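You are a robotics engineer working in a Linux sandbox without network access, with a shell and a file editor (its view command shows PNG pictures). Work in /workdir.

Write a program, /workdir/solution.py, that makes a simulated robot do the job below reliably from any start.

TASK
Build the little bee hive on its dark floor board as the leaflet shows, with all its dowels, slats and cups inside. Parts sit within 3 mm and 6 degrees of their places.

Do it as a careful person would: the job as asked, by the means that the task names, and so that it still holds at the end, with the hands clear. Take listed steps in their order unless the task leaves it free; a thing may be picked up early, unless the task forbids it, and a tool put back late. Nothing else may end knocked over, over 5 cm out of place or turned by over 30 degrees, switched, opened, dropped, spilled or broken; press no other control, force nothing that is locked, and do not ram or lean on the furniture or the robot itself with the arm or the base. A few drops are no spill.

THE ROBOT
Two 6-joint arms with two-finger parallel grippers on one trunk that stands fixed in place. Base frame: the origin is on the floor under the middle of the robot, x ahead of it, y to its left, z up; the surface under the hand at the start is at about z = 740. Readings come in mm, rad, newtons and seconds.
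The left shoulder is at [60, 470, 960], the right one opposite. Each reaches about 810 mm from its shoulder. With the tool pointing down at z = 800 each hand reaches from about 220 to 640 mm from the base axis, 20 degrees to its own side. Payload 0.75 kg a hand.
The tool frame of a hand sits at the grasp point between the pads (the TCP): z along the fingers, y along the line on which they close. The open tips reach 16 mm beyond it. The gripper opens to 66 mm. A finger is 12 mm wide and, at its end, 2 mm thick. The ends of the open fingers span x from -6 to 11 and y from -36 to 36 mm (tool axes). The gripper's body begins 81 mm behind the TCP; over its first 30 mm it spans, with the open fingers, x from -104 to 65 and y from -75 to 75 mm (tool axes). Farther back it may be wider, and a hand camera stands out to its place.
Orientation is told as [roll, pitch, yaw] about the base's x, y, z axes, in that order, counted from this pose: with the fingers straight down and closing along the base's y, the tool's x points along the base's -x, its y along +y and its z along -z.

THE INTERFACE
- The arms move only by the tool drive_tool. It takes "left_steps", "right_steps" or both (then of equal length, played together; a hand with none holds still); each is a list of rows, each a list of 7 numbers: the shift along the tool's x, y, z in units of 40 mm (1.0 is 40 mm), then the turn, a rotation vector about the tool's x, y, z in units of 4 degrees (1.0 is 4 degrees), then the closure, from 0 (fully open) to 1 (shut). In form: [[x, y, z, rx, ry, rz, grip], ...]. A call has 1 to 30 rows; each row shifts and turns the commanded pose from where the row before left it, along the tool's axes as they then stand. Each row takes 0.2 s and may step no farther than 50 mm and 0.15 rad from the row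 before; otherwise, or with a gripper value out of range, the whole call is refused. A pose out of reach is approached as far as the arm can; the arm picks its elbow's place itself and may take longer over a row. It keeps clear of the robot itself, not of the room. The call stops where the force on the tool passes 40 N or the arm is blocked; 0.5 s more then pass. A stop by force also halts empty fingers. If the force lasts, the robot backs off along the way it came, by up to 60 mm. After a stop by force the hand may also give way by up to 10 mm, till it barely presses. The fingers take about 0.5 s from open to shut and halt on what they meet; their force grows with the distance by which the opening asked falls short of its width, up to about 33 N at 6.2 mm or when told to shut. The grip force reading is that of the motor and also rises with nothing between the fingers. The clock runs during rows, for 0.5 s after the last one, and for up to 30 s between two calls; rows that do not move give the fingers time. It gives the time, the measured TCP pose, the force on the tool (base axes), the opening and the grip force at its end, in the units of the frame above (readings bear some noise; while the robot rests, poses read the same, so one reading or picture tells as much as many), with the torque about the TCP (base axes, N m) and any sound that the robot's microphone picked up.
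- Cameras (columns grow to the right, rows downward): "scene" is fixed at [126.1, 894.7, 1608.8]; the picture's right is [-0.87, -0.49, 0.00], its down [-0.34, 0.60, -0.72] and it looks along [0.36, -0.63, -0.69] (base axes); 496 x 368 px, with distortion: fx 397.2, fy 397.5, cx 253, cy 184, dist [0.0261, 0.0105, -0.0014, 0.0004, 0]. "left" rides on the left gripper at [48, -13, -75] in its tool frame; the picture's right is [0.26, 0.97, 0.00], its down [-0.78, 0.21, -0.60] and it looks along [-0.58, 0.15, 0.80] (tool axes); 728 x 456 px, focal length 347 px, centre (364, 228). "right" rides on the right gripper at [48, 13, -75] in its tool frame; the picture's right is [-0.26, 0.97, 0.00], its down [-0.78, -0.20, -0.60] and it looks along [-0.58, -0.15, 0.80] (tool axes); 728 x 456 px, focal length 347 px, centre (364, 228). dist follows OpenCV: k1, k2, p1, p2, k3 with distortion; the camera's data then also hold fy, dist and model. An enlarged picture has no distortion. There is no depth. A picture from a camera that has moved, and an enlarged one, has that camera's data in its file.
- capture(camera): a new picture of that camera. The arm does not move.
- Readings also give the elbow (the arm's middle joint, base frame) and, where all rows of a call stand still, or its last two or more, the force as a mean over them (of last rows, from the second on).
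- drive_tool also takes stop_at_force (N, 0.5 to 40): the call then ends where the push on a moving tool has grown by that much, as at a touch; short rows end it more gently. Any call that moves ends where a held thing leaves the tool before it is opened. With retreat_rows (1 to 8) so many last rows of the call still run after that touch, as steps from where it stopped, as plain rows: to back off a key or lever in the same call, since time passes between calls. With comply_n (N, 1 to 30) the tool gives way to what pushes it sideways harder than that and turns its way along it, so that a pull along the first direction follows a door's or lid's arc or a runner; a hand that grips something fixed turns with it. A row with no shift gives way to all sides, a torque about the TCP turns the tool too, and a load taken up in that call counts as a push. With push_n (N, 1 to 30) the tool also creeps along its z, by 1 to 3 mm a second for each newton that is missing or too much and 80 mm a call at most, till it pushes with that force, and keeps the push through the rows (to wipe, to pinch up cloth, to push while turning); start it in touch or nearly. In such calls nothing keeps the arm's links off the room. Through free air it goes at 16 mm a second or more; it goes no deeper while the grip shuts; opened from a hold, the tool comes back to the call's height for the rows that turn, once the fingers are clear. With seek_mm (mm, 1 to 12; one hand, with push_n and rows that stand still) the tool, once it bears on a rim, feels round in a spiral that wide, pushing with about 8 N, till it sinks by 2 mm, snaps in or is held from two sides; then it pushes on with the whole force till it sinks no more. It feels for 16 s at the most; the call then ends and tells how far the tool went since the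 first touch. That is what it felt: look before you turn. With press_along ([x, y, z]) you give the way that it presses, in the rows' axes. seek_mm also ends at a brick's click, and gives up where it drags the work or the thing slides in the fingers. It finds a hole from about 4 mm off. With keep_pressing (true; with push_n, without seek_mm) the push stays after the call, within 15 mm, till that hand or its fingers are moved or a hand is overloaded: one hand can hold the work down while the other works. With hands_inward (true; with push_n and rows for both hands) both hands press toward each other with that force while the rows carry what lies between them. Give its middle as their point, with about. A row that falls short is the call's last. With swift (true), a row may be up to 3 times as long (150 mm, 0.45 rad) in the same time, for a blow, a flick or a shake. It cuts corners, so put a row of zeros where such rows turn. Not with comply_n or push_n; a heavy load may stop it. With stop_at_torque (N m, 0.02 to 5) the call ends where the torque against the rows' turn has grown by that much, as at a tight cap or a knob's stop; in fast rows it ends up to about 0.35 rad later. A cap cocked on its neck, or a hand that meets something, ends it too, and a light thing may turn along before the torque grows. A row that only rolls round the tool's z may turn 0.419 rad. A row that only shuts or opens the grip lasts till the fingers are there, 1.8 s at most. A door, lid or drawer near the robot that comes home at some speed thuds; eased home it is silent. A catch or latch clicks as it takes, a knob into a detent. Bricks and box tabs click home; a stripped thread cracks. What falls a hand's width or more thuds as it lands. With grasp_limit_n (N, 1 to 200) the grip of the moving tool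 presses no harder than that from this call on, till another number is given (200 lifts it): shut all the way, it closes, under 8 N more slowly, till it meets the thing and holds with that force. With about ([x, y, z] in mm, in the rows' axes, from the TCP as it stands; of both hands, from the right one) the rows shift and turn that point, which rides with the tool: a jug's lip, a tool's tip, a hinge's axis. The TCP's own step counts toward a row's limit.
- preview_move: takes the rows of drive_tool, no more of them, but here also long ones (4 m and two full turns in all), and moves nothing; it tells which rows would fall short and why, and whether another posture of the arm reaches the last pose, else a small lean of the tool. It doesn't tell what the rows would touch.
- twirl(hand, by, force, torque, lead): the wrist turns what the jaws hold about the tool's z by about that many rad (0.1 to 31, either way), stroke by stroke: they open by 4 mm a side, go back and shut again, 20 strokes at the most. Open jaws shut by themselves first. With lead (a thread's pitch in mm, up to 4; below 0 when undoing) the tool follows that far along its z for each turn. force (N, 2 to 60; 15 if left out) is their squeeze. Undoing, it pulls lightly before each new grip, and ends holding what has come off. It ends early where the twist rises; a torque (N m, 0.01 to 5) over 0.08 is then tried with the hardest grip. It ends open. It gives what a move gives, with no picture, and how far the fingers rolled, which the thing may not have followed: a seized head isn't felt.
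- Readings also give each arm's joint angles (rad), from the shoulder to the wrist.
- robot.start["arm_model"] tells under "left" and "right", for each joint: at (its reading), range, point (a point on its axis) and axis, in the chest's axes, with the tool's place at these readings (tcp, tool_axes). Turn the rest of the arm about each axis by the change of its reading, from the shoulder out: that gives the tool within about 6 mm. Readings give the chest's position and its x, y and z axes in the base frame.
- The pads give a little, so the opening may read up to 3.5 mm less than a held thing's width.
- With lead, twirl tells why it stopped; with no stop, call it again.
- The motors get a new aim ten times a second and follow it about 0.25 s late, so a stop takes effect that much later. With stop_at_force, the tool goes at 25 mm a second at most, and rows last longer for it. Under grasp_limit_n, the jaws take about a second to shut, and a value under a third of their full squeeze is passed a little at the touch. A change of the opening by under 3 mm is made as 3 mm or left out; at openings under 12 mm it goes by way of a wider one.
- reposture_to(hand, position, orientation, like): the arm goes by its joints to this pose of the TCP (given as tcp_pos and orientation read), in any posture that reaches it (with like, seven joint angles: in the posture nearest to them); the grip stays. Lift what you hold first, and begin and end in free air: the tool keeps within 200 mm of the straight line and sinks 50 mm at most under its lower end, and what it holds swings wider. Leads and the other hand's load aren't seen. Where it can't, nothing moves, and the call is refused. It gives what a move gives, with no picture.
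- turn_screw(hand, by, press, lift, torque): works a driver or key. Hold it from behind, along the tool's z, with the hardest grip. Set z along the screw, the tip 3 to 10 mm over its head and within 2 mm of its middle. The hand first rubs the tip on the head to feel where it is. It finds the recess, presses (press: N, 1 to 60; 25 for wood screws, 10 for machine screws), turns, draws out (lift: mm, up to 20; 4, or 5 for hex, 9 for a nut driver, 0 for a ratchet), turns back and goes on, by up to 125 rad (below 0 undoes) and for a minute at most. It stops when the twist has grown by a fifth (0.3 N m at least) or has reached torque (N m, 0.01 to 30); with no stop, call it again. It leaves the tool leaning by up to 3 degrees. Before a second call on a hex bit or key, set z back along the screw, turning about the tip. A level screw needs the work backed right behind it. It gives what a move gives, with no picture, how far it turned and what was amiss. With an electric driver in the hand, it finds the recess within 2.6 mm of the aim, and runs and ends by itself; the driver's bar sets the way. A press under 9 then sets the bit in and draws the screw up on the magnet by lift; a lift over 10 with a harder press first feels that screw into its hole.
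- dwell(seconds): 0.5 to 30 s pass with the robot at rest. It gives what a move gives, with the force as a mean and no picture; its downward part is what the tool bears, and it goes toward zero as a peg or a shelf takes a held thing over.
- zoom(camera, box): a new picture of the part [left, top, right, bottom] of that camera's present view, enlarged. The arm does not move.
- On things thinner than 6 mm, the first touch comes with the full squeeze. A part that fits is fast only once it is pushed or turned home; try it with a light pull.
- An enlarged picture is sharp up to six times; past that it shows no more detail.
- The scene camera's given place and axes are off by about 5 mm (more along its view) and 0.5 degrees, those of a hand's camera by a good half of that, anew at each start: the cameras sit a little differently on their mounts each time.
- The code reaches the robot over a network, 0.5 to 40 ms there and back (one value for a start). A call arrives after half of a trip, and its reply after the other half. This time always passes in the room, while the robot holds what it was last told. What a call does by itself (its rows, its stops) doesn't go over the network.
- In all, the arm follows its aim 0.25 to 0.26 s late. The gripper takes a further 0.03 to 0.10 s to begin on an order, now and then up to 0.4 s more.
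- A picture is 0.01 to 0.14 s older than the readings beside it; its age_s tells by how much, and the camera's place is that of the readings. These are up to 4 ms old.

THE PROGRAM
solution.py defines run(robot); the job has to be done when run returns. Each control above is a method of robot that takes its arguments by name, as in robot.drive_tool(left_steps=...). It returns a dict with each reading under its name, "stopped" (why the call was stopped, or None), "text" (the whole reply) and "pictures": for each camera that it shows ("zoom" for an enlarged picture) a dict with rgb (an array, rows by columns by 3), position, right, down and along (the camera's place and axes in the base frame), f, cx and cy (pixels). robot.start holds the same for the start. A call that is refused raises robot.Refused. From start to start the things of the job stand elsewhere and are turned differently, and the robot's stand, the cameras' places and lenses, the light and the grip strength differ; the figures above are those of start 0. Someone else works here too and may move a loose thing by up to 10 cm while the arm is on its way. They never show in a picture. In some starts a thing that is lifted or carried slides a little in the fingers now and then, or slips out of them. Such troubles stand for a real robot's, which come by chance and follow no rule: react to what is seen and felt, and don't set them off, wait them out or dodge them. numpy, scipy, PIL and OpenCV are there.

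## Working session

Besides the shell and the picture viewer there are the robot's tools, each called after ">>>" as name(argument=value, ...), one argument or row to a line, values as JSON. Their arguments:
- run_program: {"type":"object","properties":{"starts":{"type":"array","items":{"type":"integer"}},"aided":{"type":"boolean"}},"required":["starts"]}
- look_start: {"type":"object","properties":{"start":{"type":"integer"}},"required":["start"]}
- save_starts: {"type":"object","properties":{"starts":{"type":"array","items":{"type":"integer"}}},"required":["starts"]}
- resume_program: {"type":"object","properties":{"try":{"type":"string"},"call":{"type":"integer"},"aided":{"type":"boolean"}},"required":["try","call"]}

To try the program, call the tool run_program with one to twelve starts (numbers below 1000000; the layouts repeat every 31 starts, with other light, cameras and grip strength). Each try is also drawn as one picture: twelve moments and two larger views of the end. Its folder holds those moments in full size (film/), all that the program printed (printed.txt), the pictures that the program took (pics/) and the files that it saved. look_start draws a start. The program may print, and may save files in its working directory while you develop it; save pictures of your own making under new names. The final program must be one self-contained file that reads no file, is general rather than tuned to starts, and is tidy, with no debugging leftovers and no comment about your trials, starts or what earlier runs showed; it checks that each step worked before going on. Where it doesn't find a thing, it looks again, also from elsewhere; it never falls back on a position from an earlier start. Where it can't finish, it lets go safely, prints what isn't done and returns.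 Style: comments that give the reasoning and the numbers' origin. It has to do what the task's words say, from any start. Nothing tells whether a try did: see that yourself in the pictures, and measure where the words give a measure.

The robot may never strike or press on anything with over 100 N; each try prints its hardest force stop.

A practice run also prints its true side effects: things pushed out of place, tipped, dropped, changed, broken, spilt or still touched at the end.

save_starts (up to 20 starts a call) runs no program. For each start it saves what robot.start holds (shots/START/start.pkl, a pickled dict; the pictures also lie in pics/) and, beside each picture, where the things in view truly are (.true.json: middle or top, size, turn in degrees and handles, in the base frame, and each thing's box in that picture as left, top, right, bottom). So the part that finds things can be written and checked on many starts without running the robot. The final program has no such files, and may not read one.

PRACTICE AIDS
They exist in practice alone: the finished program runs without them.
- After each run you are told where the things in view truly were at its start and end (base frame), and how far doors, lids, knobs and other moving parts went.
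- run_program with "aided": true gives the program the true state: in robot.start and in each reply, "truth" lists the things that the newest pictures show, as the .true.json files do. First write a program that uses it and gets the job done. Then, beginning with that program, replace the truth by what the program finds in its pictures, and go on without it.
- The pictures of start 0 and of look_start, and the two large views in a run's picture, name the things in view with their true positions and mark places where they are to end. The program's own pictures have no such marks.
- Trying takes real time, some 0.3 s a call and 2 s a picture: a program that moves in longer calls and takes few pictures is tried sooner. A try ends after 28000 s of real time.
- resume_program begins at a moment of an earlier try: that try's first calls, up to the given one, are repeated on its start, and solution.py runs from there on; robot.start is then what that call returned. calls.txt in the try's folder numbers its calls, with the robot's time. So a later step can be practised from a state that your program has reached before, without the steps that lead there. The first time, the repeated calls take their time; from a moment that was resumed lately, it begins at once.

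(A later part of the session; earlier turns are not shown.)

```bash
cd /workdir && cat src/f_arm.py
```

```text
# ---------------------------------------------------------------------------------------------
# The arms.  Link lengths and joint ranges are those of robot.start["arm_model"].
# ---------------------------------------------------------------------------------------------

UPPER_ARM, FOREARM, HAND = np.array([59.55, 0, 300]), 300.0, 199.7
DOWN = np.diag([-1.0, 1.0, -1.0])       # the tool's axes with the fingers straight down
# Only one posture is used: elbow up and short of stretched (0.2), wrist bent down.
LOWEST = np.array([-2.2, -1.2, 0.36, -2.6, 0.25, -2.9])
HIGHEST = np.array([2.2, 1.215, 2.6, 2.6, 2.1, 2.9])
STOPS = np.array([[-3.05, -1.81, 0.2, -3.05, -1.83, -3.05], [3.05, 1.218, 3.1, 3.05, 2.19, 3.05]])


def shoulder(hand):
    return shift(60, -470 * SIDE[hand], 960)


def chain(hand, q):
    """The tool's pose on the shoulder, and each joint's axis and a point on it."""
    s, q = SIDE[hand], np.transpose(q)
    upper = rot(2, s * q[0]) @ rot(1, q[1])
    fore = upper @ rot(1, q[2])
    bent = fore @ rot(2, s * q[3]) @ rot(1, q[4])
    elbow = upper @ UPPER_ARM
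    wrist = elbow + FOREARM * fore[..., 2]
    axes = [s * UP + 0 * elbow, upper[..., 1], fore[..., 1], s * fore[..., 2], bent[..., 1], s * bent[..., 2]]
    points = [0 * elbow, 0 * elbow, elbow, wrist, wrist, wrist]
    return pose(bent @ rot(2, s * q[5]), wrist + HAND * bent[..., 2]), np.array(axes), np.array(points)


def joint_jacobian(hand, q):
    """The tool's shift and turn, in base axes, for a turn of each joint."""
    T, axes, points = chain(hand, q)
    return np.c_[np.cross(axes, T[:3, 3] - points), axes].T


def solve(hand, T):
    """The joint angles for tool poses on the shoulder; out of reach, the elbow is stretched."""
    s, upper, kink = SIDE[hand], norm(UPPER_ARM), np.arctan2(UPPER_ARM[0], UPPER_ARM[2])
    w = T[..., :3, 3] - HAND * T[..., :3, 2]
    waist = np.arctan2(w[..., 1], w[..., 0])
    bend = np.arccos(np.clip(((w * w).sum(-1) - upper ** 2 - FOREARM ** 2) / (2 * upper * FOREARM), -1, 0.997))
    lift = np.arctan2(norm(w[..., :2], axis=-1), w[..., 2]) - kink - np.arctan2(
        FOREARM * np.sin(bend), upper + FOREARM * np.cos(bend))
    M = np.swapaxes(rot(2, waist) @ rot(1, lift + bend + kink), -1, -2) @ T[..., :3, :3]
    return np.stack([s * waist, lift, bend + kink, s * np.arctan2(M[..., 1, 2], M[..., 0, 2]),
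                     np.arccos(np.clip(M[..., 2, 2], -1, 1)), s * np.arctan2(M[..., 2, 1], -M[..., 2, 0])], -1)


def slack(q):
    """How far, in rad, the joints are from the nearest end of the range in use."""
    return np.minimum(q - LOWEST, HIGHEST - q).min(-1)


def pointing(heading, tilt):
    """The tool's axes with the fingers tilted from straight down toward the heading."""
    return rot(2, heading) @ rot(1, -np.asarray(tilt)) @ DOWN


class Links(Frame):
    """The arm from the shoulder to the tool.  Its local is the joints' offsets from their readings."""

    def __init__(self, belief, base, hand):
        # Seen against the parts, the wrist's readings are off by some degrees, the others by under one.
        super().__init__(belief, base, np.zeros(6), rad([0.8, 0.5, 0.6, 3, 3.5, 3.5]))
        self.hand, self.q = hand, None

    def stepped(self, step):
        return self.local if step is None else self.local + step[self.index]

    def on_parent(self, step):
        return chain(self.hand, self.q + self.stepped(step))[0]

    def own_jacobian(self):
        _, axes, points = chain(self.hand, self.q + self.local)
        return adjoint(self.parent.T) @ np.c_[np.cross(points, axes), axes].T


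# The gripper in its tool frame, measured in pictures of it; a finger's y counts from its face.
TIP_X, TIP_Z = 2.9, 16.0                # the middle of a fingertip's edge, which is 9.5 mm long
FINGER = [np.array([(-1.9, 0.2, 16), (7.6, 0.2, 16), (7.6, 2.9, 16), (-1.9, 2.9, 16), (18.5, 4, -36),
                    (18.5, 24, -36), (-20.5, 5, -36), (-20.5, 24, -36)]),
          np.array([(x, y, z) for x, z in ((18, -36), (26, -42), (29.5, -50), (27, -58), (20, -75),
                                           (-20, -36), (-28, -54), (-24, -75)) for y in (4.5, 26)])]
BODY = [np.array(list(itertools.product(*sides)), float) for sides in (
    ((-32, 32), (-76, 76), (-108, -70)),        # the rail
    ((25, 68), (-28, 28), (-92, -66)),          # the camera
    ((-106, -25), (-28, 28), (-145, -95)),      # the housing opposite it
    ((-34, 34), (-34, 34), (-240, -100)))]      # the wrist
FULL_GAP = 66.0


def fingers(gap):
    return [(piece + [0, gap / 2, 0]) * [1, k, 1] for k in (-1, 1) for piece in FINGER]


def finger_edges(gap):
    s = Shape()
    for k in (-1, 1):
        y = gap / 2 + 0.2
        s.line((-1.9, k * y, 16), (7.6, k * y, 16))
        s.line((-1.9, k * y, 16), (-19.7, k * (y + 4.9), -34))
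        s.line((7.6, k * (y + 2.9), 16), (13.9, k * (y + 15.2), -14))
    return s


class Lag:
    """By how much an arm's joints fall behind their aims, learnt as it moves (a Kalman filter).

    The unknowns, six of each: how far the commanded pose is from the one kept count of (a twist
    about the shoulder), the joints' softness (rad for each N m), their friction (rad), and a rest
    that holds only near one posture.  The first values were fitted to readings of this kind of arm.
    """

    REST = rad([0.08, 0.1, 0.1, 0.05, 0.05, 0.05])
    SCATTER = spread(0.8, 0.11)         # every row that moves is aimed amiss by about this much
    DRIFT = spread(0.08, 0.008)         # and this much of it stays

    def __init__(self, hand):
        self.hand = hand
        self.x = rad([*[0] * 6, 0.16, 0.16, 0.15, 1, 0.8, 1, 0.27, 0.25, 0.33, 0.12, 0.07, 0.24, *[0] * 6])
        self.P = np.diag(rad([*[0] * 6, 0, 0.015, 0.025, 0.12, 0.15, 0, 0.07, 0.05, 0.08, 0.04, 0.04, 0.06,
                              *np.degrees(self.REST)]) ** 2)

    def forget_rest(self, keep):
        self.x[18:] *= keep
        self.P[18:] *= keep
        self.P[:, 18:] *= keep
        self.P[18:, 18:] += np.diag(self.REST ** 2 * (1 - keep ** 2))

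    def stray(self, aim, sigma):
        """Allows that the commanded pose has strayed from aim by about sigma."""
        L = adjoint(pose(p=aim[:3, 3])) * sigma
        self.P[:6, :6] += L @ L.T

    def terms(self, q, way, load, at):
        """The lag for each unknown.  way is 1, -1 or 0 (at rest) for each joint; the load is a force
        in base axes that acts at a place in the tool frame."""
        T, axes, points = chain(self.hand, q)
        forces = [(1, 0.8 * GRAVITY, 0.68 * points[2]), (2, 0.73 * GRAVITY, 0.38 * points[2] + 0.62 * points[3]),
                  (5, 0.77 * GRAVITY, apply(T, (-8, 0, -135))), (5, load, apply(T, at))]
        torque = sum((np.cross(point - points, force) * axes).sum(1) * (np.arange(6) <= last) / 1000
                     for last, force, point in forces)
        friction = 1 + np.abs(torque) * [0, 0.26, 0.09, 0.5, 0.7, 0]        # it grows with the load
        offset = np.linalg.solve(joint_jacobian(self.hand, q), adjoint(pose(p=-T[:3, 3])))
        return np.c_[offset, np.diag(torque), np.diag(-way * friction), np.eye(6)]

    def learn(self, aim, q, terms, miss, doubt):
        """Takes in by how much the joints missed q, and gives the commanded pose as it then seems.
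        A miss far out of the usual, as when the hand has met something, counts only if it repeats."""
        J = joint_jacobian(self.hand, q)
        scatter = np.linalg.solve(J, np.diag(self.SCATTER))
        S = terms @ self.P @ terms.T + scatter @ scatter.T + np.diag(doubt ** 2)
        surprise = max(1, miss @ np.linalg.solve(S, miss) / 20)
        gain = self.P @ terms.T @ inv(S) / surprise ** 2
        self.x, self.P = self.x + gain @ miss, self.P - gain @ terms @ self.P
        if surprise > 2:
            self.stray(aim, 0.3 * np.abs(J @ miss))
        aim, self.x[:6] = twist(self.x[:6]) @ aim, 0
        return aim


class Arm:
    """Moves one arm, in terms of where its tool truly is.

    The motors are aimed past the wanted angles by what the joints will lag: the sag under the
    arm's weight, and the friction against the way each joint turns.
    """

    WANDER = spread(0.45, 0.13)         # what the offsets of base and joints leave unexplained

    def __init__(self, robot, belief, hand):
        self.robot, self.belief, self.hand, s = robot, belief, hand, SIDE[hand]
        self.base = Frame(belief, None, shoulder(hand), spread([12, 4, 1.5], [0.3, 0.3, 0]))
        self.links = Links(belief, self.base, hand)
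        self.tool = Frame(belief, self.links, np.eye(4), self.WANDER)
        mount = pose(rot(2, rad(90 + 14.85 * s)) @ rot(0, rad(-36.65)), (48.3, 12.6 * s, -74.9))
        self.camera = Frame(belief, self.tool, mount, spread([2, 2, 5], 0.3))
        self.tips = Part(belief, "fingers", self.tool, np.eye(4), spread(0, 0))
        self.held, self.load, self.grip, self.lag, self.open_view = None, 0.0, 0.0, Lag(hand), None
        self.note(robot.start)
        self.restart(spread(1.5, 0.15))

    def restart(self, sigma):
        """Starts counting the commanded pose anew: the arm hangs under it by its sag."""
        self.wanted, self.way = self.q, np.zeros(6, int)
        self.aim = chain(self.hand, self.q - self.terms(self.q) @ self.lag.x)[0]
        self.lag.stray(self.aim, sigma)

    @property
    def aligned(self):
        """Whether pictures have told how far the wrist's readings are off."""
        return self.belief.P[self.links.index, self.links.index].diagonal().max() < rad(1) ** 2

    def note(self, reply):
        """Takes in the readings.  The joint angles come in coarse steps, so the pose refines them."""
        h = self.hand
        q = np.delete(reply[h + "_joint angles"], 2)
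        read = pose(Rotation.from_euler("xyz", reply[h + "_orientation"]).as_matrix() @ DOWN, reply[h + "_tcp_pos"])
        noise = spread(0.1, 0.05)
        J = joint_jacobian(h, q) / noise[:, None]
        miss = between(shoulder(h) @ chain(h, q)[0], read) / noise
        self.q = q + np.linalg.solve(J.T @ J + np.eye(6) / 0.001 ** 2, J.T @ miss)
        self.gap, self.force = reply[h + "_finger_gap"], np.array(reply[h + "_wrist_force"])
        self.suppose(self.q)

    def suppose(self, q):
        """Sets the frames to these readings.  What wanders is forgotten over about half a rad."""
        if self.links.q is not None:
            self.belief.fade(self.tool, np.exp(-2 * norm(q - self.links.q)), self.WANDER)
        self.links.q = q

    def joints_for(self, T):
        """The readings at which the tool truly is at T."""
        return solve(self.hand, inv(self.base.T) @ T @ inv(self.tool.local)) - self.links.local

    def tool_at(self, q):
        return self.base.T @ chain(self.hand, q + self.links.local)[0] @ self.tool.local

    def terms(self, q, push=0):
        if self.held:
            return self.lag.terms(q, self.way, self.load * GRAVITY - push, apply(self.held.local, (0, 0, 20)))
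        return self.lag.terms(q, self.way, np.zeros(3) - push, (TIP_X, 0, TIP_Z))

    def drive(self, aims):
        """Sends the motors through these joint angles, one to a row (0.2 s)."""
        rows = []
        for q in np.clip(aims, *STOPS):
            step = between(self.aim, chain(self.hand, q)[0])
            pieces = int(max(norm(step[:3]) / 48, norm(step[3:]) / 0.145)) + 1      # a row's limits
            for _ in range(pieces):
                before, self.aim = self.aim, moved(self.aim, step / pieces)
                rows.append([*map(float, untwist(inv(before) @ self.aim) / spread(40, 4)), self.grip])
        self.lag.stray(self.aim, Lag.DRIFT * np.sqrt(len(rows)))
        for k in range(0, len(rows), 30):
            self.send(rows[k:k + 30])

    def send(self, rows):
        try:
            reply = self.robot.drive_tool(**{self.hand + "_steps": rows})
        except self.robot.Refused as refusal:
            self.restart(spread(1.5, 0.15))
            raise Trouble("a move of the %s arm was refused: %s" % (self.hand, refusal))
        self.note(reply)
        if reply["stopped"] or "out of reach" in reply["text"]:       # either one changes the commanded pose
            self.restart(spread(6, 0.7))
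            raise Trouble("the %s arm was stopped: %s" % (self.hand, reply["stopped"] or "out of reach"))

    def follow(self, path, push=0, onward=False):
        """Moves through these readings, one to a row, while the hand presses with the force push.
        With onward it carries on from where the last move was to end, not from where it did, and so
        leaves joints alone that needn't turn."""
        self.lag.forget_rest(np.exp(-2 * norm(path[-1] - self.wanted)))
        last, aims = self.wanted if onward else self.q, []
        for q in path:
            turning = np.abs(q - last) > rad(0.1)
            self.way = np.where(turning, np.sign(q - last), self.way).astype(int)
            last = np.where(turning, q, last)
            aims.append(q - self.terms(q, push) @ self.lag.x)
        self.wanted = path[-1]
        self.drive(aims)
        move_note(self, path, aims, push, onward)

    def fly(self, path, onward=False):
        """Moves through free air, and learns from where it ends.  A joint that hardly turned may have
        stuck anywhere within its friction, and one that ended fast hasn't settled."""
        steps = np.diff([self.q, *path], axis=0)
        self.follow(path, onward=onward)
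        idle = steps[-3:].sum(0) * self.way < rad(0.7)
        doubt = rad(0.06) + idle * rad([0.2, 0.5, 0.4, 0.15, 0.1, 0.25]) + 0.04 * np.abs(steps[-1])
        self.aim = self.lag.learn(self.aim, self.wanted, self.terms(self.wanted), self.q - self.wanted, doubt)

    def rows_between(self, a, b, pace):
        """Readings on a straight line from a to b, about pace mm of the hand's way apart, eased."""
        step = joint_jacobian(self.hand, (a + b) / 2) @ (b - a)
        count = int(max(norm(step[:3]), 300 * norm(step[3:]), 200 * np.abs(b - a).max()) / pace) + 1
        s = np.linspace(0, 1, count + 1 + (count > 2))[1:]
        return a + (0.5 * s + 0.25 - 0.25 * np.cos(np.pi * s))[:, None] * (b - a)

    def line(self, start, end, pace):
        """Readings that take the tool on a straight line between two poses, about pace mm apart."""
        step = between(start, end)
        count = int(max(norm(step[:3]), 150 * norm(step[3:])) / pace) + 1
        path = self.joints_for(np.array([moved(start, step * k / count) for k in range(1, count + 1)]))
        if slack(path).min() < -0.17 or np.abs(path[0] - self.q).max() > 1:
            note("reach", self.q, path)
            raise Trouble("the %s arm can't reach there" % self.hand)
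        return path

    def go(self, T, pace=15):
        self.fly(self.line(self.tool.T, T, pace))

    def approach(self, T):
        """Comes to T from a little above, to about a mm.  Small steps
        stick, so every joint turns by a degree or more, the way it will turn on going farther down;
        the others' ways are picked so that the hand comes in as steeply as it can."""
        q = self.joints_for(T)
        down = q - self.joints_for(shift(z=12) @ T)
        ways = np.array(list(itertools.product((-1, 1), repeat=6)))
        ways = ways[((ways * down > 0) | (np.abs(down) < rad(0.3))).all(1)]
        steps = ways * np.maximum(np.abs(down), rad([0.8, 0.8, 0.8, 1.3, 1.3, 1.3]))
        motion = steps @ joint_jacobian(self.hand, q)[:3].T
        step = steps[np.argmin(norm(motion[:, :2], axis=1) + 0.5 * motion[:, 2] - 0.3 * ways @ self.way)]
        self.fly(q - np.array([1, 1, 0.6, 0.25, 0])[:, None] * step)

    def polar(self, inward, radius, z, tilt):
        """A tool pose by its angle from straight ahead (degrees, toward the other arm) and its tilt."""
        heading = rad(inward) * SIDE[self.hand]
        return pose(pointing(heading, rad(tilt)), apply(shoulder(self.hand) @ turn(2, heading), (radius, 0, z - 960)))

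    def ask_gap(self, gap):
        self.grip = float(np.clip(1 - gap / FULL_GAP, 0, 1))

    def set_grip(self, gap):
        self.ask_gap(gap)
        self.send([[0] * 6 + [self.grip]])

    def picture(self, masked=True):
        """A view from the hand's camera.  It is up to 0.14 s old, so the arm first comes to rest."""
        time.sleep(0.3)
        view = View(self.robot.capture(camera=self.hand)["pictures"][self.hand], self)
        for piece in fingers(self.gap) if masked else ():
            view.paint_robot(apply(inv(self.camera.local), piece), view.f / 110)
        if masked and self.gap > FULL_GAP - 2:
            self.open_view = view       # tells what the open fingers hide
        return view

    def find_mount(self):
        """The camera sits some mm off its told place; its own view of the fingers tells how."""
        for gap in (FULL_GAP, 30, 12, FULL_GAP):
            self.set_grip(gap)
            self.tips.shape = finger_edges(self.gap)
            fit = Fit(self.picture(masked=False), [self.tips])
            if fit.quality()[0] > 0.6:
                fit.accept()
```

```bash
cd /workdir && cat src/g_bench.py src/h_plan.py
```

```text
# ---------------------------------------------------------------------------------------------
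# The bench: both arms, and the things found on the table
# ---------------------------------------------------------------------------------------------

# What there is to find, big things first: they set the arms right and hide less than they show.
THINGS = dict(nest=1, brood=1, lid=1, honey=1, floor=1, tray=1, leaflet=1, slat=3, rest=1, plate=1, cup=2,
              bung=1, dowel=6)
# Turns and shifts after which a part looks much the same, and that its marks have to tell apart.
QUARTERS, SLIDES = turn(2, rad([0, 90, 180, 270])), np.array([0, -10, 10, -20, 20])
LOOK_ALIKE = dict(nest=QUARTERS, brood=QUARTERS, honey=QUARTERS, floor=QUARTERS, lid=QUARTERS[:2],
                  tray=QUARTERS[::2], plate=QUARTERS[::2], slat=shift(x=SLIDES), rest=shift(y=SLIDES))
REST_H = 12.0


class Bench:
    def __init__(self, robot):
        self.robot, self.belief, self.parts = robot, Belief(), []
        self.arms = {hand: Arm(robot, self.belief, hand) for hand in SIDE}
        self.rng = np.random.default_rng(1)

    def all(self, kind):
        return [part for part in self.parts if part.kind == kind]

    def relief(self, without=(), hands=()):
        return Relief(pieces_of(part for part in self.parts if part not in without)
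                      + [apply(arm.tool.T, piece) for arm in hands for piece in BODY + fingers(arm.gap)])

    def expected(self, part, view, extra=0):
        """How many points of the part's edges the view should show; a mark counts so much extra."""
        back = inv(view.T)
        edges = Edges(view, part, {p: back @ p.T for p in [part, *self.parts]}, 6)
        return len(edges.uv) + extra * edges.marks.sum()

    def evidence(self, part, views, most):
        """Fits the part in the views that show most of it.  Gives the share of its edges that was
        found, and the number of marks found less those missed."""
        counts = np.array([self.expected(part, view, 10 * (part.kind == "slat")) for view in views])
        found, marks = np.zeros(2), 0.0
        for k in np.argsort(-counts)[:most]:
            if counts[k] >= max(10, 0.15 * counts.max()):
                fit = Fit(views[k], [part], self.parts, 6000)
                (share, n), (mark_share, mark_n) = fit.quality(), fit.quality(marks=True)
                found, marks = found + [share * n, n], marks + (mark_share - 0.5) * mark_n
                if share > (0.7 if part.shape.big else 0.55):
                    fit.accept()
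        return found[0] / max(found[1], 15), marks

    def confirm(self, kind, T, views, sigma, former):
        """Takes up a part near T if the edges bear it out.  In doubt it is turned as it was before."""
        before, best = self.belief.save(), None
        for change in LOOK_ALIKE.get(kind, [np.eye(4)]):
            self.belief.restore(before)
            part = Part(self.belief, kind, None, T @ change, spread(0, 0))
            self.belief.loosen(part, sigma, pose(p=T[:3, 3]))
            share, marks = self.evidence(part, views, 4)
            marks += 0 if former is None else 10 * part.T[:3, 0] @ former[:3, 0]
            note("confirm", kind, (T @ change)[:3, 3].round(), part.T[:3, 3].round(), round(share, 2), round(marks))
            if share > (0.5 if former is None else 0.6) and (best is None or marks > best[0]):
                best = marks, part, self.belief.save()
        self.belief.restore(best[2] if best else before)
        if best:
            self.parts.append(best[1])
            return best[1]

    def hunt(self, kind, views, wanted, stances=None, former=None, fallen=False):
        """Looks in these views for so many more parts of a kind; gives those that it found.  One that
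        has fallen may lie on other things, or lean on those up to 30 mm high."""
        relief, shape, found = self.relief(), SHAPES[kind], []

        def allowed(T):
            reach = np.minimum(*(norm(T[:, :2, 3] - shoulder(hand)[:2, 3], axis=1) for hand in SIDE))
            free = np.abs(relief.headroom(T, shape.cloud, 0) + 15) < 17 if fallen else (
                relief.height(T[:, :3, 3], 5) < T[:, 2, 3] + 2)
            return (reach < 900) & (T[:, 0, 3] > 150) & free

        stances = stances or [shift(z=TABLE + REST_H * (kind == "slat"))]
        palettes = [Palette(view, self.parts, self.rng) for view in views]
        aligned, least = views[0].arm.aligned, 0.25
        if kind == "rest":      # it has the table's colour, but lies under the three slats
            slats = np.array([slat.T for slat in self.all("slat")])
            guesses = [(1, upright(*slats[:, :2, 3].mean(0), TABLE, yaw_of(slats[0])))] if len(slats) == 3 else []
        elif aligned:
            guesses = candidates(shape, stances, palettes, allowed, 2 * wanted + 2, self.rng)
            least += 0.04 * len(views)
        else:                   # as yet the views don't agree with one another: each makes its own guess
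            guesses = [guess for p in palettes for guess in candidates(shape, stances, [p], allowed, 1, self.rng)]
            guesses = sorted(guesses, key=lambda guess: -guess[0])[:4]
        off = 2 + np.ptp(shape.cloud[:, :2], axis=0).mean() / 20 + 15 * (not aligned)
        for score, T in guesses:
            if len(found) < wanted and (kind == "rest" or score > least and allowed(T[None])[0]):
                note("score", round(score, 1))
                sigma = spread([off, off, 0.1], [0.1, 0.1, 2 if kind == "rest" else 6])
                if fallen and relief.height(apply(T, shape.cloud), int(off)).max() > TABLE:
                    T, sigma = relief.settle(T, shape), spread([off, off, 3], [2.5, 2.5, 6])
                if part := self.confirm(kind, T, views, sigma, former):
                    found.append(part)
                    relief = self.relief()
        return found

    def align(self, views):
        """Sets the arms right by the big parts, clearest views first.  True fits find 80 to 95 % of
        the edges; one that takes the inside of a wall for its outside finds about half."""
        big = [part for part in self.parts if part.shape.big]
        counts = np.array([[self.expected(part, view) for part in big] + [0] for view in views])
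        for k in np.argsort(-counts.max(1)):
            parts = [part for part, count in zip(big, counts[k]) if count > 70]
            while parts:
                fit = Fit(views[k], parts, self.parts, 6000)
                good = [part for part in parts if fit.quality(part)[0] > 0.72]
                if good == parts:
                    fit.accept()
                    break
                parts = good

    def missing(self):
        return {kind: count - len(self.all(kind)) for kind, count in THINGS.items() if count > len(self.all(kind))}

    def take_stock(self, views):
        """Finds what is missing.  First each arm is set right by a big part on its own side."""
        known = list(self.parts)
        for hand, arm in self.arms.items():
            own = [view for view in views if view.arm is arm]
            for kind in ("nest", "brood", "honey", "lid")[::-SIDE[hand]]:
                if own and not arm.aligned and not self.all(kind):
                    self.hunt(kind, own, 1)
                    self.align(own)
        for kind, count in self.missing().items():
            self.hunt(kind, views, count)
            if kind == "floor":
                self.align(views)
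        for arm in self.arms.values():
            arm.suppose(arm.q)
        for part in self.parts:
            if part not in known:
                self.belief.loosen(part, spread([0.7, 0.7, 0], [0, 0, 0.3]))

    def find_area(self, views):
        """The table is known to be there between the things on it and up to its front edge, which is
        the nearest line along which all views show a strong change of colour."""
        corners = np.vstack(pieces_of(self.parts))[:, :2]
        front, ys = corners[:, 0].min(), np.percentile(corners[:, 1], (2, 98))
        lines = grid(front - 200, front + 10, -250, 450, TABLE, TABLE, 5).reshape(141, -1, 3)
        change, seen = 0, 1
        for view in views:
            uv, depth = view.project(apply(inv(view.T), lines))
            shown, colours = view.free(uv) & (depth > 50), view.colours(uv)
            step, level = contrast(colours[:, :-4], colours[:, 4:])
            shown = shown[:, :-4] & shown[:, 4:]
            change, seen = change + (np.minimum(step / level, 0.4) * shown).sum(0), seen + shown.sum(0)
        edge = min(lines[0, 1:-3, 0][change / seen > 0.7 * max(change / seen)].max(), front)
        note("edge", edge, front)
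        self.area = ConvexHull(np.vstack([corners, [(edge, y) for y in ys]])).equations

# ---------------------------------------------------------------------------------------------
# Planning: which hand takes a part how, where it sets it down on the way, and the arm's route
# ---------------------------------------------------------------------------------------------

def filled(corners, pitch):
    """Points about pitch apart throughout the convex hull of the corners, the corners among them."""
    s = np.linspace(0, 1, 25)[:, None, None, None]
    points = np.vstack([corners, (s * corners + (1 - s) * corners[:, None]).reshape(-1, 3)])
    return np.vstack([corners, points[np.unique(np.round(points / pitch), axis=0, return_index=True)[1]]])


def shell(corners, pitch):
    """Points on the faces of a block."""
    points = grid(*np.c_[corners.min(0), corners.max(0)].ravel(), pitch)
    return points[((points == corners.min(0)) | (points == corners.max(0))).any(1)]


FINGER_CLOUD = np.vstack([filled(FINGER[0], 6), filled(FINGER[1], 16)])
BODY_CLOUD = np.vstack([shell(corners, 20) for corners in BODY])


def finger_cloud(gap):
    return np.vstack([(FINGER_CLOUD + [0, gap / 2, 0]) * [1, k, 1] for k in (-1, 1)])


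def hand_cloud(arm):
    """Points all over the hand and under what it holds, in the tool frame."""
    held = [apply(arm.held.local, arm.held.shape.cloud)] if arm.held else []
    return np.vstack([finger_cloud(arm.gap), BODY_CLOUD, *held])


TILTS = rad([-20, -10, 0, 10, 20, 28, 35, 41, 46, 50, 54])


class Handling:
    """How a kind of part is taken.

    The fingers close level, across a width, at one of the places (x, y and the heading of the
    tool's tilt), and their lowest corner stays at the height low; the pads bear on the part inset
    mm from their tips.  The part looks the same in so many turns about its upright axis.
    """

    def __init__(self, kind, width, places, low, inset, turns, kg=0.0):
        self.width, self.opening, self.kg = width, width + 14, kg
        self.turns, self.fingers = turn(2, np.arange(turns) * 2 * np.pi / turns), finger_cloud(self.opening)
        x, y, heading, cost, tilt = np.array([(*place, tilt) for place in places for tilt in TILTS]).T
        R = pointing(heading, tilt)
        G = pose(R, np.c_[x, y, 0 * x] - R @ [TIP_X, 0, TIP_Z - inset])
        G[:, 2, 3] += low - apply(G, FINGER[0])[..., 2].min(1)
        alone = Relief([piece + [500, 0, TABLE] for piece in SHAPES[kind].pieces])
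        fits = alone.headroom(shift(500, 0, TABLE) @ G, BODY_CLOUD, 4) > 4
        # Tilted a little, the camera gets the best look under the fingers.
        self.grasps, self.costs = G[fits], (cost + ((tilt - 0.25) / 0.6) ** 2)[fits]


def walls(at, quarters, costs=(0, 0, 0, 0), nearer=(0, 22)):
    """Places on walls this far from the middle, counted from the one at the back.  A place nearer
    to the hand than the wall's middle gains reach, but the weight then twists the pads."""
    return [(at * np.cos(a) - d * np.cos(heading), at * np.sin(a) - d * np.sin(heading), heading, costs[k] + d / 6)
            for k in quarters for a in [k * np.pi / 2] for heading in (a - np.pi / 2, a + np.pi / 2) for d in nearer]


MIDDLE, AROUND = [(0, 0, 0, 0)], 24
HANDLING = {kind: Handling(kind, *how) for kind, how in dict(
    nest=(20, walls(70, range(4), (1, 0, 1, 0)), NEST_H - 24, 14, 1, 0.3),      # notched walls hold less well
    brood=(20, walls(70, range(4)), BROOD_H - 24, 14, 1, 0.25),
    honey=(20, walls(70, range(4)), HONEY_H - 24, 14, 1, 0.3),
    lid=(17, walls(50, (0,)), LID_TOP + 2.5, 8, 2, 0.26),
    plate=(5, walls(0, (0,), nearer=(0,)), 41, 4, 1),
    slat=(12, [(x, 0, 0, abs(x) / 40) for x in (0, -20, -35)], 2.5, 4, 2),
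    dowel=(10, MIDDLE, 18, 5, AROUND),
    cup=(28, MIDDLE, 12, 6, AROUND),
    bung=(24, MIDDLE, 17, 5, AROUND)).items()}
RELAY_COST = 4.0
LEVER = 80.0            # a box's turn counts by how far it moves the dowels, which are about this far out


def awkwardness(arm, hand, T, relief, lift):
    """For tool poses, how near they come to the arm's limits and to things; inf if too near."""
    near = norm(T[:, :3, 3] - HAND * T[:, :3, 2] - arm.base.T[:3, 3], axis=1) < 610
    room = np.full(len(T), -1.0)
    room[near] = np.minimum(*(slack(arm.joints_for(shift(z=z) @ T[near])) for z in (0, lift)))
    cost = np.where(room > 0.02, 3 * np.maximum(1 - room / 0.35, 0) ** 2, np.inf)
    for cloud, margin, least, penalty in ((hand, 2, 0.5, np.inf), (BODY_CLOUD, 10, 5, np.inf),
                                          (hand, 7, 0.5, 1.5), (BODY_CLOUD, 20, 18, 1.5)):
        left = np.flatnonzero(np.isfinite(cost))
        cost[left[relief.headroom(T[left], cloud, margin) < least]] += penalty
    return cost


class Stances:
    """What each hold (a hand and a grasp) costs with the part at each of some poses, at the best
    of the turns that look the same."""

    def __init__(self, arms, how, poses, relief, lift=30, holds=True):
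        self.poses = poses[:, None] @ how.turns
        costs = np.full((*self.poses.shape[:2], len(arms), len(how.grasps)), np.inf)
        for k, tried in enumerate(np.broadcast_to(holds, costs[0, 0].size).reshape(len(arms), -1)):
            T = self.poses[:, :, None] @ how.grasps[tried]
            cost = awkwardness(arms[k], how.fingers, T.reshape(-1, 4, 4), relief, lift)
            costs[:, :, k, tried] = cost.reshape(T.shape[:3]) + how.costs[tried]
        costs = costs.reshape(*self.poses.shape[:2], -1)
        self.turn, self.cost = costs.argmin(1), costs.min(1)

    def pose(self, place, hold):
        return self.poses[place, self.turn[place, hold]]


class Leg:
    """One pick and place: the hand, the tool's pose on the part, and the part's pose at the end."""

    def __init__(self, arm, grasp, end, final, cost):
        self.arm, self.grasp, self.end, self.final, self.cost = arm, grasp, end, final, cost


def free_spots(bench, part, relief):
    """Poses at which the part would stand free on the table, and a cost for those with little room."""
    how, corners = HANDLING[part.kind], np.vstack(part.shape.pieces)
    size = np.ptp(corners[:, :2], axis=0).min()
    spots = grid(200, 750, -650, 750, TABLE, TABLE, 12 if size > 100 else 24)
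    spots = spots[(spots[:, :2] @ bench.area[:, :2].T + bench.area[:, 2]).max(1) < -35]
    spots = spots[relief.height(spots, int(size / 2) + 8) == TABLE]
    yaws = yaw_of(bench.all("floor")[0].T) + np.arange(AROUND // len(how.turns)) * 2 * np.pi / AROUND
    T = (pose(p=spots)[:, None] @ turn(2, yaws)).reshape(-1, 4, 4)
    foot = grid(*np.c_[corners.min(0), corners.max(0)][:2].ravel(), 0, 0, 12)
    T = T[relief.headroom(T, foot, 10) >= 0]
    # Where few turns fit, a pose is rare and comes first; among the rest, chance thins them out.
    _, spot, fits = np.unique(T[:, :2, 3], axis=0, return_inverse=True, return_counts=True)
    T = T[np.argsort(fits[spot.ravel()] * bench.rng.random(len(T)))]
    return T, np.where(relief.headroom(T, foot, 22) >= 0, 0, 1.5)


def plan_leg(bench, part, goal, lift, relays=2, chance=0):
    """The first leg of the cheapest way to bring the part to the goal.  Chance adds up to so
    much to the cost of each hold, so that one that has failed isn't tried over and over."""
    arms, how, relief = list(bench.arms.values()), HANDLING[part.kind], bench.relief([part])
    start = Stances(arms, how, part.T[None], relief)
    start.cost += chance * bench.rng.random(start.cost.shape)
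    end = Stances(arms, how, goal[None], relief, lift)
    to_go, via = end.cost[0], np.full(end.cost.shape[1], -1)
    for count in range(1, relays + 1):
        if (start.cost[0] + to_go).min() <= count * RELAY_COST + 3 * count - 2 + start.cost.min() + end.cost.min():
            break
        holds = np.isfinite(start.cost[0]) | np.isfinite(end.cost[0]) | (count > 1)
        spots, tight = (x[:300000 // len(how.turns) // holds.sum()] for x in free_spots(bench, part, relief))
        if len(spots):
            spots, to_go, via = Stances(arms, how, spots, relief, holds=holds), end.cost[0], 0 * via - 1
            for _ in range(count):
                onward = spots.cost + (RELAY_COST + tight + (spots.cost + to_go).min(1))[:, None]
                via = np.where(onward.min(0) < to_go, onward.argmin(0), via)
                to_go = np.minimum(onward.min(0), to_go)
    hold = np.argmin(start.cost[0] + to_go)
    cost = start.cost[0, hold] + to_go[hold]
    if not np.isfinite(cost):
        raise Trouble("no hand can bring the %s to its place" % part.kind)
    # The grasp is told on the part as it is known, so the end is turned back by as much.
    spin = inv(part.T) @ start.pose(0, hold)
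    there = end.pose(0, hold) if via[hold] < 0 else spots.pose(via[hold], hold)
    arm, grasp = divmod(hold, len(how.grasps))
    return Leg(arms[arm], spin @ how.grasps[grasp], there @ inv(spin), via[hold] < 0, cost)


def misfits(boxes, floor):
    """How each box stands against the floor board: x, y, and its turn in mm at LEVER from its middle."""
    T = inv(floor.T) @ np.array([box.T for box in boxes])
    return np.c_[T[:, :2, 3], LEVER * yaw_of(T)]


def lacking(boxes, floor, ways):
    """How far the first box should go along each way.  Those on it ride along and may go too far,
    which matters most toward the back: no hand reaches round to push from there."""
    lack = -misfits(boxes, floor) @ ways.T / (ways * ways).sum(-1)
    return lack[0] - (lack[0] - lack.min(0)) * np.where(ways[..., 0] > 0.5, 0.5, 0.15)


def plan_nudge(bench, boxes, floor):
    """The best push of the shut fingertips on a side of the first box, if one is worth while.  Gives
    the arm and, in the box's frame, the tool's pose at the touch and the way that the box will go."""
    side, along, swing, tilt = np.array(list(itertools.product(
        rad([0, 90, 180, 270]), range(-60, 61, 20), rad(range(-60, 61, 12)), rad(range(20, 75, 10))))).T
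    # Pushed off its middle, a box turns too: its friction acts about 90 mm out.
    box, ways = boxes[0], np.c_[np.cos(side), np.sin(side), -along * LEVER / 90 ** 2]
    gain = lacking(boxes, floor, ways) * norm(ways, axis=1)
    R, corners = pointing(swing, tilt), np.vstack(fingers(0))
    ahead = R[:, 0] @ corners.T
    leads = ahead.max(1) > ahead[:, corners[:, 2] < TIP_Z].max(1) + 6       # only the very tips may touch
    tip = (R @ corners[ahead.argmax(1), :, None])[..., 0]
    face = turn(2, side) @ shift(-80, along, box.shape.blocks[0, :, 2].mean())
    good = np.flatnonzero(leads & (gain > 1.1))
    near = box.T @ (face @ shift(x=-5) @ pose(R, -tip))[good]
    options = [(cost + abs(swing[k]) - 3 * gain[k], k, arm) for arm in bench.arms.values()
               for k, cost in zip(good, awkwardness(arm, finger_cloud(0), near, bench.relief(), 30)) if cost < np.inf]
    if options:
        _, k, arm = min(options, key=lambda option: option[0])
        note("NUDGE", box.kind, arm.hand, np.degrees([side[k], swing[k], tilt[k]]), along[k], "gain %.1f" % gain[k])
        return arm, face[k] @ pose(R[k], -tip[k]), ways[k]


def route(arm, goal, relief):
    """Joint angles to pass on the way to the goal's: straight, or by way of poses farther up and in."""
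    cloud = hand_cloud(arm)

    def retreats(q):
        T = arm.tool_at(q)
        out = (T[:3, 3] - arm.base.T[:3, 3]) * [1, 1, 0]
        moves = [up * UP - back * out / norm(out) for up in (30, 70, 120, 180, 250) for back in (0, 50, 120, 200)
                 if norm(out) - back > 230]
        found = arm.joints_for(pose(p=np.reshape(moves, (-1, 3))) @ T)
        return [q, *found[(slack(found) > 0) & (np.abs(found - q).max(1) < 1.3)]]

    def length(a, b):
        return norm((b - a) * [450, 450, 300, 150, 150, 100])

    def risk(a, b):
        """Grows with the way that is spent within 25 mm of something, or so low that a box that has
        been moved could be met, or with the part leaning; it is inf if the way touches something."""
        T = arm.tool_at(np.linspace(a, b, int(length(a, b) / 12) + 2))
        if relief.headroom(T[1:-1], cloud, 5).min(initial=9) < 1:
            return np.inf
        lean = lean_of(T @ arm.held.local) - lean_of(T[[0, -1]] @ arm.held.local).max() if arm.held else 0
        low = TABLE + NEST_H + 10 - apply(T, cloud)[..., 2].min(1)
        return length(a, b) * np.mean(np.clip(25 - relief.headroom(T, cloud, 25), 0, 40) / 2 + np.clip(low, 0, 10) / 4
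                                      + 8 * np.maximum(lean - 0.15, 0))

    firsts = [(length(arm.q, q) + risk(arm.q, q), q) for q in retreats(arm.q)]
    lasts = [(length(q, goal) + risk(q, goal), q) for q in retreats(goal)]
    best, way = np.inf, None
    for least, a, b in sorted(((c + d + length(a, b), a, b) for c, a in firsts for d, b in lasts), key=lambda w: w[0]):
        if least < best and (cost := least + risk(a, b)) < best:
            best, way = cost, [a, b, goal]
    if way is None:
        raise Trouble("there is no free way for the %s arm" % arm.hand)
    return way


def vantages(bench, arm, parts, at, distance, hands=()):
    """Tool poses from which the open hand's camera looks at a point, with their costs: how many mm
    of doubt a picture would leave of the parts' places, and a little for the arm's way."""
    out = at - arm.base.T[:3, 3]
    heading, tilt, side, row = np.array(list(itertools.product(
        np.arctan2(out[1], out[0]) + rad([-45, 0, 45]), rad(range(-25, 55, 15)), rad([-30, 0, 30]), (-0.45, -0.15)))).T
    R = rot(2, heading) @ rot(1, -tilt) @ rot(0, side) @ DOWN
    ahead = np.c_[0 * row, row, 1 + 0 * row] * (distance / np.hypot(1, row))[:, None]       # in the upper half
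    T = pose(R, at - (R @ apply(arm.camera.local, ahead)[..., None])[..., 0])
    q, cloud = arm.joints_for(T), np.vstack([finger_cloud(FULL_GAP), BODY_CLOUD])
    good = (slack(q) > 0.08) & (bench.relief(hands=hands).headroom(T, cloud, 20) > 20)
    near = {p: p.T for p in bench.parts if p in parts or norm(p.T[:3, 3] - at) < 250}

    def doubt(part, T):
        back, size = inv(T @ arm.camera.local), np.ptp(part.shape.points, axis=0).max() / 2
        e = Edges(arm.open_view, part, {p: back @ near[p] for p in near}, 8)
        J = e.slope(back @ near[part]) / e.noise[:, None]
        return np.sqrt(inv(J.T @ J / 4 + np.diag(spread(3, 3) ** -2)).diagonal() @ [1, 1, 4, size ** 2, size ** 2, 0])

    return [(sum(doubt(part, T) for part in parts) + 0.1 * norm(q - arm.q), T) for T, q in zip(T[good], q[good])]
```

```bash
cd /workdir && cat src/i_skills.py
```

```text
# ---------------------------------------------------------------------------------------------
# Skills: look, travel, pick up and set down
# ---------------------------------------------------------------------------------------------

PARKED = (-50, 240, 1080, 0)


class Worker(Bench):
    working = None          # the arm whose turn it is

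    def other(self, arm):
        return next(other for other in self.arms.values() if other is not arm)

    def travel(self, arm, T):
        goal = arm.joints_for(T)
        if slack(goal) < -0.01:
            raise Trouble("the %s arm can't reach there" % arm.hand)
        path = [arm.q]
        for q in route(arm, goal, self.relief([arm.held], [self.other(arm)])):
            if np.abs(q - path[-1]).max() > 1e-6:
                path += list(arm.rows_between(path[-1], q, 30 if arm.held else 42))
        arm.fly(path[1:] or path)
        note("travel", arm.hand, len(path), deg6(between(T, arm.tool.T)))

    def park(self, arm):
        if norm(arm.tool.T[:3, 3] - arm.polar(*PARKED)[:3, 3]) > 80:
            self.travel(arm, arm.polar(*PARKED))

    def take_turn(self, arm):
        """Only one arm works at a time; the other waits beside the table."""
        self.working = arm
        self.park(self.other(arm))

    def free_hand(self, arm):
        """Opens the empty hand fully, where there is room for that."""
        self.rise(arm, 6)
        arm.set_grip(FULL_GAP)

    def look_round(self, again=True):
        """Looks over the whole table with both hands for what is missing; again, from other places."""
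        views, aside, z = [], again * self.rng.uniform(5, 20), 1070 - again * self.rng.uniform(20, 50)
        for arm in self.arms.values():
            self.take_turn(arm)
            self.free_hand(arm)
            for k, inward in enumerate((58, 32, 5, -22)):
                for radius, tilt in ((240, -22), (370, -8), (505, 5))[::(-1) ** k]:
                    T = arm.polar(inward - aside, radius + 30 * (k == 0), z, tilt + 8 * (k == 0))
                    if slack(arm.joints_for(T)) > 0 and self.relief().headroom(T[None], hand_cloud(arm), 20) > 20:
                        self.travel(arm, T)
                        views.append(arm.picture())
        self.take_stock(views)
        return views

    def survey(self):
        for arm in self.arms.values():
            self.travel(arm, arm.polar(-22, 240, 1070, -22))
            arm.find_mount()
        views = self.look_round(again=False)
        for _ in range(2):
            if self.missing():
                views += self.look_round()
        if not self.all("floor"):
            raise Trouble("the floor board can't be found")
        self.find_area(views)

    def in_view(self, view):
        back, shown = inv(view.T), []
        for part in self.parts:
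            uv, depth = view.project(apply(back @ part.T, part.shape.points[::7]))
            if (((uv > 0) & (uv < view.size)).all(1) & (depth > 20) & (depth < 450)).any():
                shown.append(part)
        return shown

    def match(self, view, skip=()):
        """Corrects the belief by a view.  Gives, for each part that should show, the share of its
        edges that were found and their number.  Parts that don't fit have no say."""
        shown = self.in_view(view)
        parts, seen = [p for p in shown if p.kind != "leaflet" and p not in skip], {}
        while parts:
            fit = Fit(view, parts, shown)
            seen.update({part: fit.quality(part) for part in parts})
            good = [part for part in parts if seen[part][0] > 0.5 and seen[part][1] > 5]
            if all(seen[part][1] <= 5 for part in parts if part not in good):
                fit.accept()
                break
            parts = good
        picture_note(view, fit if parts else None, seen)
        return seen

    def look(self, arm, skip=()):
        """Takes a picture and matches it.  A part that plainly isn't there is noted as lost."""
        def hive_share(seen):
            shares, counts = np.array([(0.6, 10), *(seen[part] for part in seen if part.built)]).T
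            return shares @ counts / counts.sum()

        view, floor = arm.picture(), self.all("floor")[0]
        state_note(self, view)
        before = self.belief.save()
        seen = self.match(view, skip)
        if hive_share(seen) < 0.55:         # the hive may have been pushed along
            after = self.belief.save()
            self.belief.restore(before)
            self.belief.loosen(floor, spread([6, 6, 0], [0, 0, 2.5]))
            again = self.match(view, skip)
            if hive_share(again) > 0.62:
                seen = again
            else:
                self.belief.restore(after)
        for part, (share, count) in seen.items():
            if part is not arm.held and not part.built and count > 25:
                part.lost = share < (0.55 if part.lost else 0.35)
        floor.lost = hive_share(seen) < 0.4 or floor.lost and hive_share(seen) < 0.65
        return view, seen

    def refit(self, view, part, sigma, about=None):
        """Allows that the part has moved by about sigma, and keeps that only if its edges bear it out."""
        before = self.belief.save()
        self.belief.loosen(part, sigma, about)
        fit = Fit(view, [part], self.in_view(view), 6000)
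        share, count = fit.quality()
        note("  refit", part.kind, "%.0f/%d" % (100 * share, count))
        if share > 0.55 and count > 10:
            fit.accept()
            return share
        self.belief.restore(before)
        return 0

    def look_in_hand(self, arm, give):
        """Looks at the held part, which may have given by so many mm, and at what lies round it.
        Where hardly any of it shows, it is taken to be as it was."""
        part, pads = arm.held, arm.tool.T @ shift(z=8)
        self.belief.loosen(part, give * spread([1, 0.1, 1], [0.3, 2, 0.3]), pads)
        before = part.local  # dev
        view, seen = self.look(arm)
        share, count = seen.get(part, (0, 0))
        if share < 0.6 and not self.refit(view, part, spread([4, 0.3, 4], [1, 8, 1]), pads) and count > 30:
            raise Trouble("the %s isn't in the hand as it was taken" % part.kind)
        note("   slid", deg6(untwist(shift(z=-8) @ part.local @ inv(before) @ shift(z=8))))

    def rise(self, arm, clear=12):
        """Goes straight up till what the hand holds is clear of all that is near, or it could open."""
        cloud = np.vstack([hand_cloud(arm), *(finger_cloud(gap) for gap in (45, FULL_GAP) if not arm.held)])
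        up = clear - self.relief([arm.held]).headroom(arm.tool.T[None], cloud, 5)[0]
        if up > 0:
            arm.go(shift(z=up) @ arm.tool.T, 10)

    def go_to_see(self, parts, at, distance, seen_from=()):
        """Takes a hand to where it sees the parts round a point best, and not from where they have
        been seen.  The hand at work is liked better than the one that is parked."""
        eyes = np.reshape([view.T[:3, 3] for view in seen_from] + [[0, 0, 0]], (-1, 3))
        for arms in ([self.working], self.arms.values()):
            options = [(cost + 5 * np.exp(-(norm(eyes - T[:3, 3], axis=1).min() / 150) ** 2), arm, T)
                       for arm in arms for cost, T in vantages(self, arm, parts, at, distance)]
            if options:
                _, arm, T = min(options, key=lambda option: option[0])
                self.take_turn(arm)
                self.free_hand(arm)
                self.travel(arm, T)
                return arm
        raise Trouble("no hand can look at the %s" % parts[0].kind)

    def locate(self, part, sign, views):
        """Hunts in these views for the part, which is known by sign, as if its place had been forgotten.
        A loose one is sought on the table and on the tops of what stands near.  Tells if it was found."""
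        known, before, former = self.parts, self.belief.save(), sign.T
        self.parts = [p for p in known if p is not part and not (p.built and part.built)]
        near = [p for p in self.parts if p.shape.blocks.size and norm((p.T - former)[:2, 3]) < 200]
        levels = {TABLE} | {2 * round(apply(p.T, p.shape.pieces[0])[:, 2].max() / 2) for p in near}
        for z in [former[2, 3]] if part.built else sorted(levels):
            if found := [p.T for p in self.hunt(sign.kind, views, 1, [shift(z=z)], former, not part.built)]:
                break
        self.belief.restore(before)
        self.parts = known
        if found:
            T = found[0] @ inv(former) @ part.T
            raised = 1 + 3 * (T[2, 3] > TABLE + 2)
            self.belief.put(part, None, T, spread([2, 2, 0.3 * raised], [0.2 * raised, 0.2 * raised, 1]))
            part.lost = False
            note("FOUND", part.kind, deg6(between(former, found[0])), found[0][:3, 3], "lean %.1f" % np.degrees(lean_of(T)))
        return bool(found)

    def search(self, part, anew=False):
        """Finds a lost part, or finds any part anew.  The hive is known by its topmost big part."""
        group = [p for p in self.parts if p.built] if part.built else [part]
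        sign = max(group, key=lambda p: (p.shape.big, p.T[2, 3]))
        former, views = sign.T, []
        for offset in [(0, 0, 0), (0, 0, 0), *ring(130, 0, 5)]:
            try:
                arm = self.go_to_see([sign], former[:3, 3] + offset, 330, views)
            except Trouble:
                continue
            views.append(self.look(arm)[0])
            if not (part.lost or anew) or len(views) > 1 and (self.locate(part, sign, views) or not part.lost):
                return
        if part.built:
            raise Trouble("the hive can't be found")
        self.parts.remove(part)
        self.look_round()

    def take_hold(self, part, leg):
        """Closes the fingers on the part; gives the twist by which they missed the planned grasp."""
        arm, how = leg.arm, HANDLING[part.kind]

        def tool(z=0):
            """So high over the grasp; if the part leans, along the faces that the fingers will bear on."""
            T = part.T @ leg.grasp
            return pose(p=z * (UP - T[2, 1] * T[:3, 1])) @ T

        self.take_turn(arm)
        arm.ask_gap(how.opening)
        clear = np.vstack(pieces_of([part]))[:, 2].max() + 6 - apply(tool(), FINGER[0])[:, 2].min()
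        hovers = np.array([tool(clear + up) @ shift(z=-back)        # the best view first
                           for up, back in ((15, 30), (30, 15), (30, 0), (15, 0), (0, 0))])
        self.travel(arm, hovers[np.argmax(np.minimum(slack(arm.joints_for(hovers)), 0.02))])
        view, seen = self.look(arm)
        part.lost = seen.get(part, (0,))[0] < 0.55 and not self.refit(view, part, spread([4, 4, 0.3], [0.3, 0.3, 4]))
        if any(p.lost for p in self.parts):
            raise Trouble("something isn't where it was")
        arm.go(tool(clear + 12), 20)
        for attempt in range(4):
            for _ in range(3):
                arm.approach(tool(clear))
                off = between(tool(clear), arm.tool.T)
                note(" near", deg6(off))
                if norm(off[:2]) < 2.5:
                    break
            arm.fly(arm.line(tool(clear), tool(), 7), onward=True)
            if attempt == 0:
                self.look(arm)
            off = between(tool(), arm.tool.T)
            note(" down", deg6(off), arm.force)
            if part.lost:
                raise Trouble("the %s isn't between the fingers" % part.kind)
            if norm(off[:2]) < 2.5 and abs(off[2]) < 2.2:
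                break
            arm.go(tool(clear))
        else:
            raise Trouble("the fingers don't get down round the %s" % part.kind)
        off = untwist(inv(arm.tool.T) @ tool())
        arm.set_grip(0)
        note(" gap", arm.gap, deg6(between(tool(), arm.tool.T)))
        if abs(arm.gap - how.width + 1) > 3:
            part.lost = True
            raise Trouble("the fingers missed the %s" % part.kind)
        return off

    def pick(self, part, leg):
        arm, off = leg.arm, self.take_hold(part, leg)
        self.belief.put(part, arm.tool, twist(off * [1, 0, 1, 0, 1, 0]) @ inv(leg.grasp), spread(0, 0))
        self.belief.loosen(part, spread([0.5, 0.3, 0.7], [0.6, 0.5, 0.6]), arm.tool.T @ shift(z=8))
        arm.held, arm.load = part, HANDLING[part.kind].kg
        arm.go(shift(z=30) @ arm.tool.T, 10)
        self.look_in_hand(arm, 0.8)

    def release(self, arm, opening):
        """Eases the arm where it stands, so that it doesn't spring when the fingers open."""
        arm.held, arm.way = None, 0 * arm.way
        arm.follow([arm.q])
        arm.set_grip(opening)
        self.rise(arm)

    def let_go(self, arm, parent):
        self.belief.attach(arm.held, parent)
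        self.release(arm, HANDLING[arm.held.kind].opening)

    def shake(self):
        """Pushing may have moved the hive on the table, and each box on its dowels."""
        for part in self.parts:
            if part.built and part.shape.big:
                self.belief.loosen(part, spread([1, 1, 0], [0, 0, 0.4]) * (1 if part.kind == "floor" else 0.6))

    def set_down(self, arm, end):
        """Stands the held part on the table."""
        part = arm.held

        def tool(z):
            return shift(z=z) @ end @ inv(part.local)

        self.travel(arm, tool(25))
        self.look_in_hand(arm, 0.4)
        arm.approach(tool(4))
        arm.follow(arm.line(tool(4), tool(0), 2), -3 * UP, onward=True)
        note(" set", deg6(between(end, part.T)), arm.force)
        self.let_go(arm, None)
        self.belief.put(part, None, on_table(part.T), spread([1.5, 1.5, 0.2], [0.1, 0.1, 1]))
```

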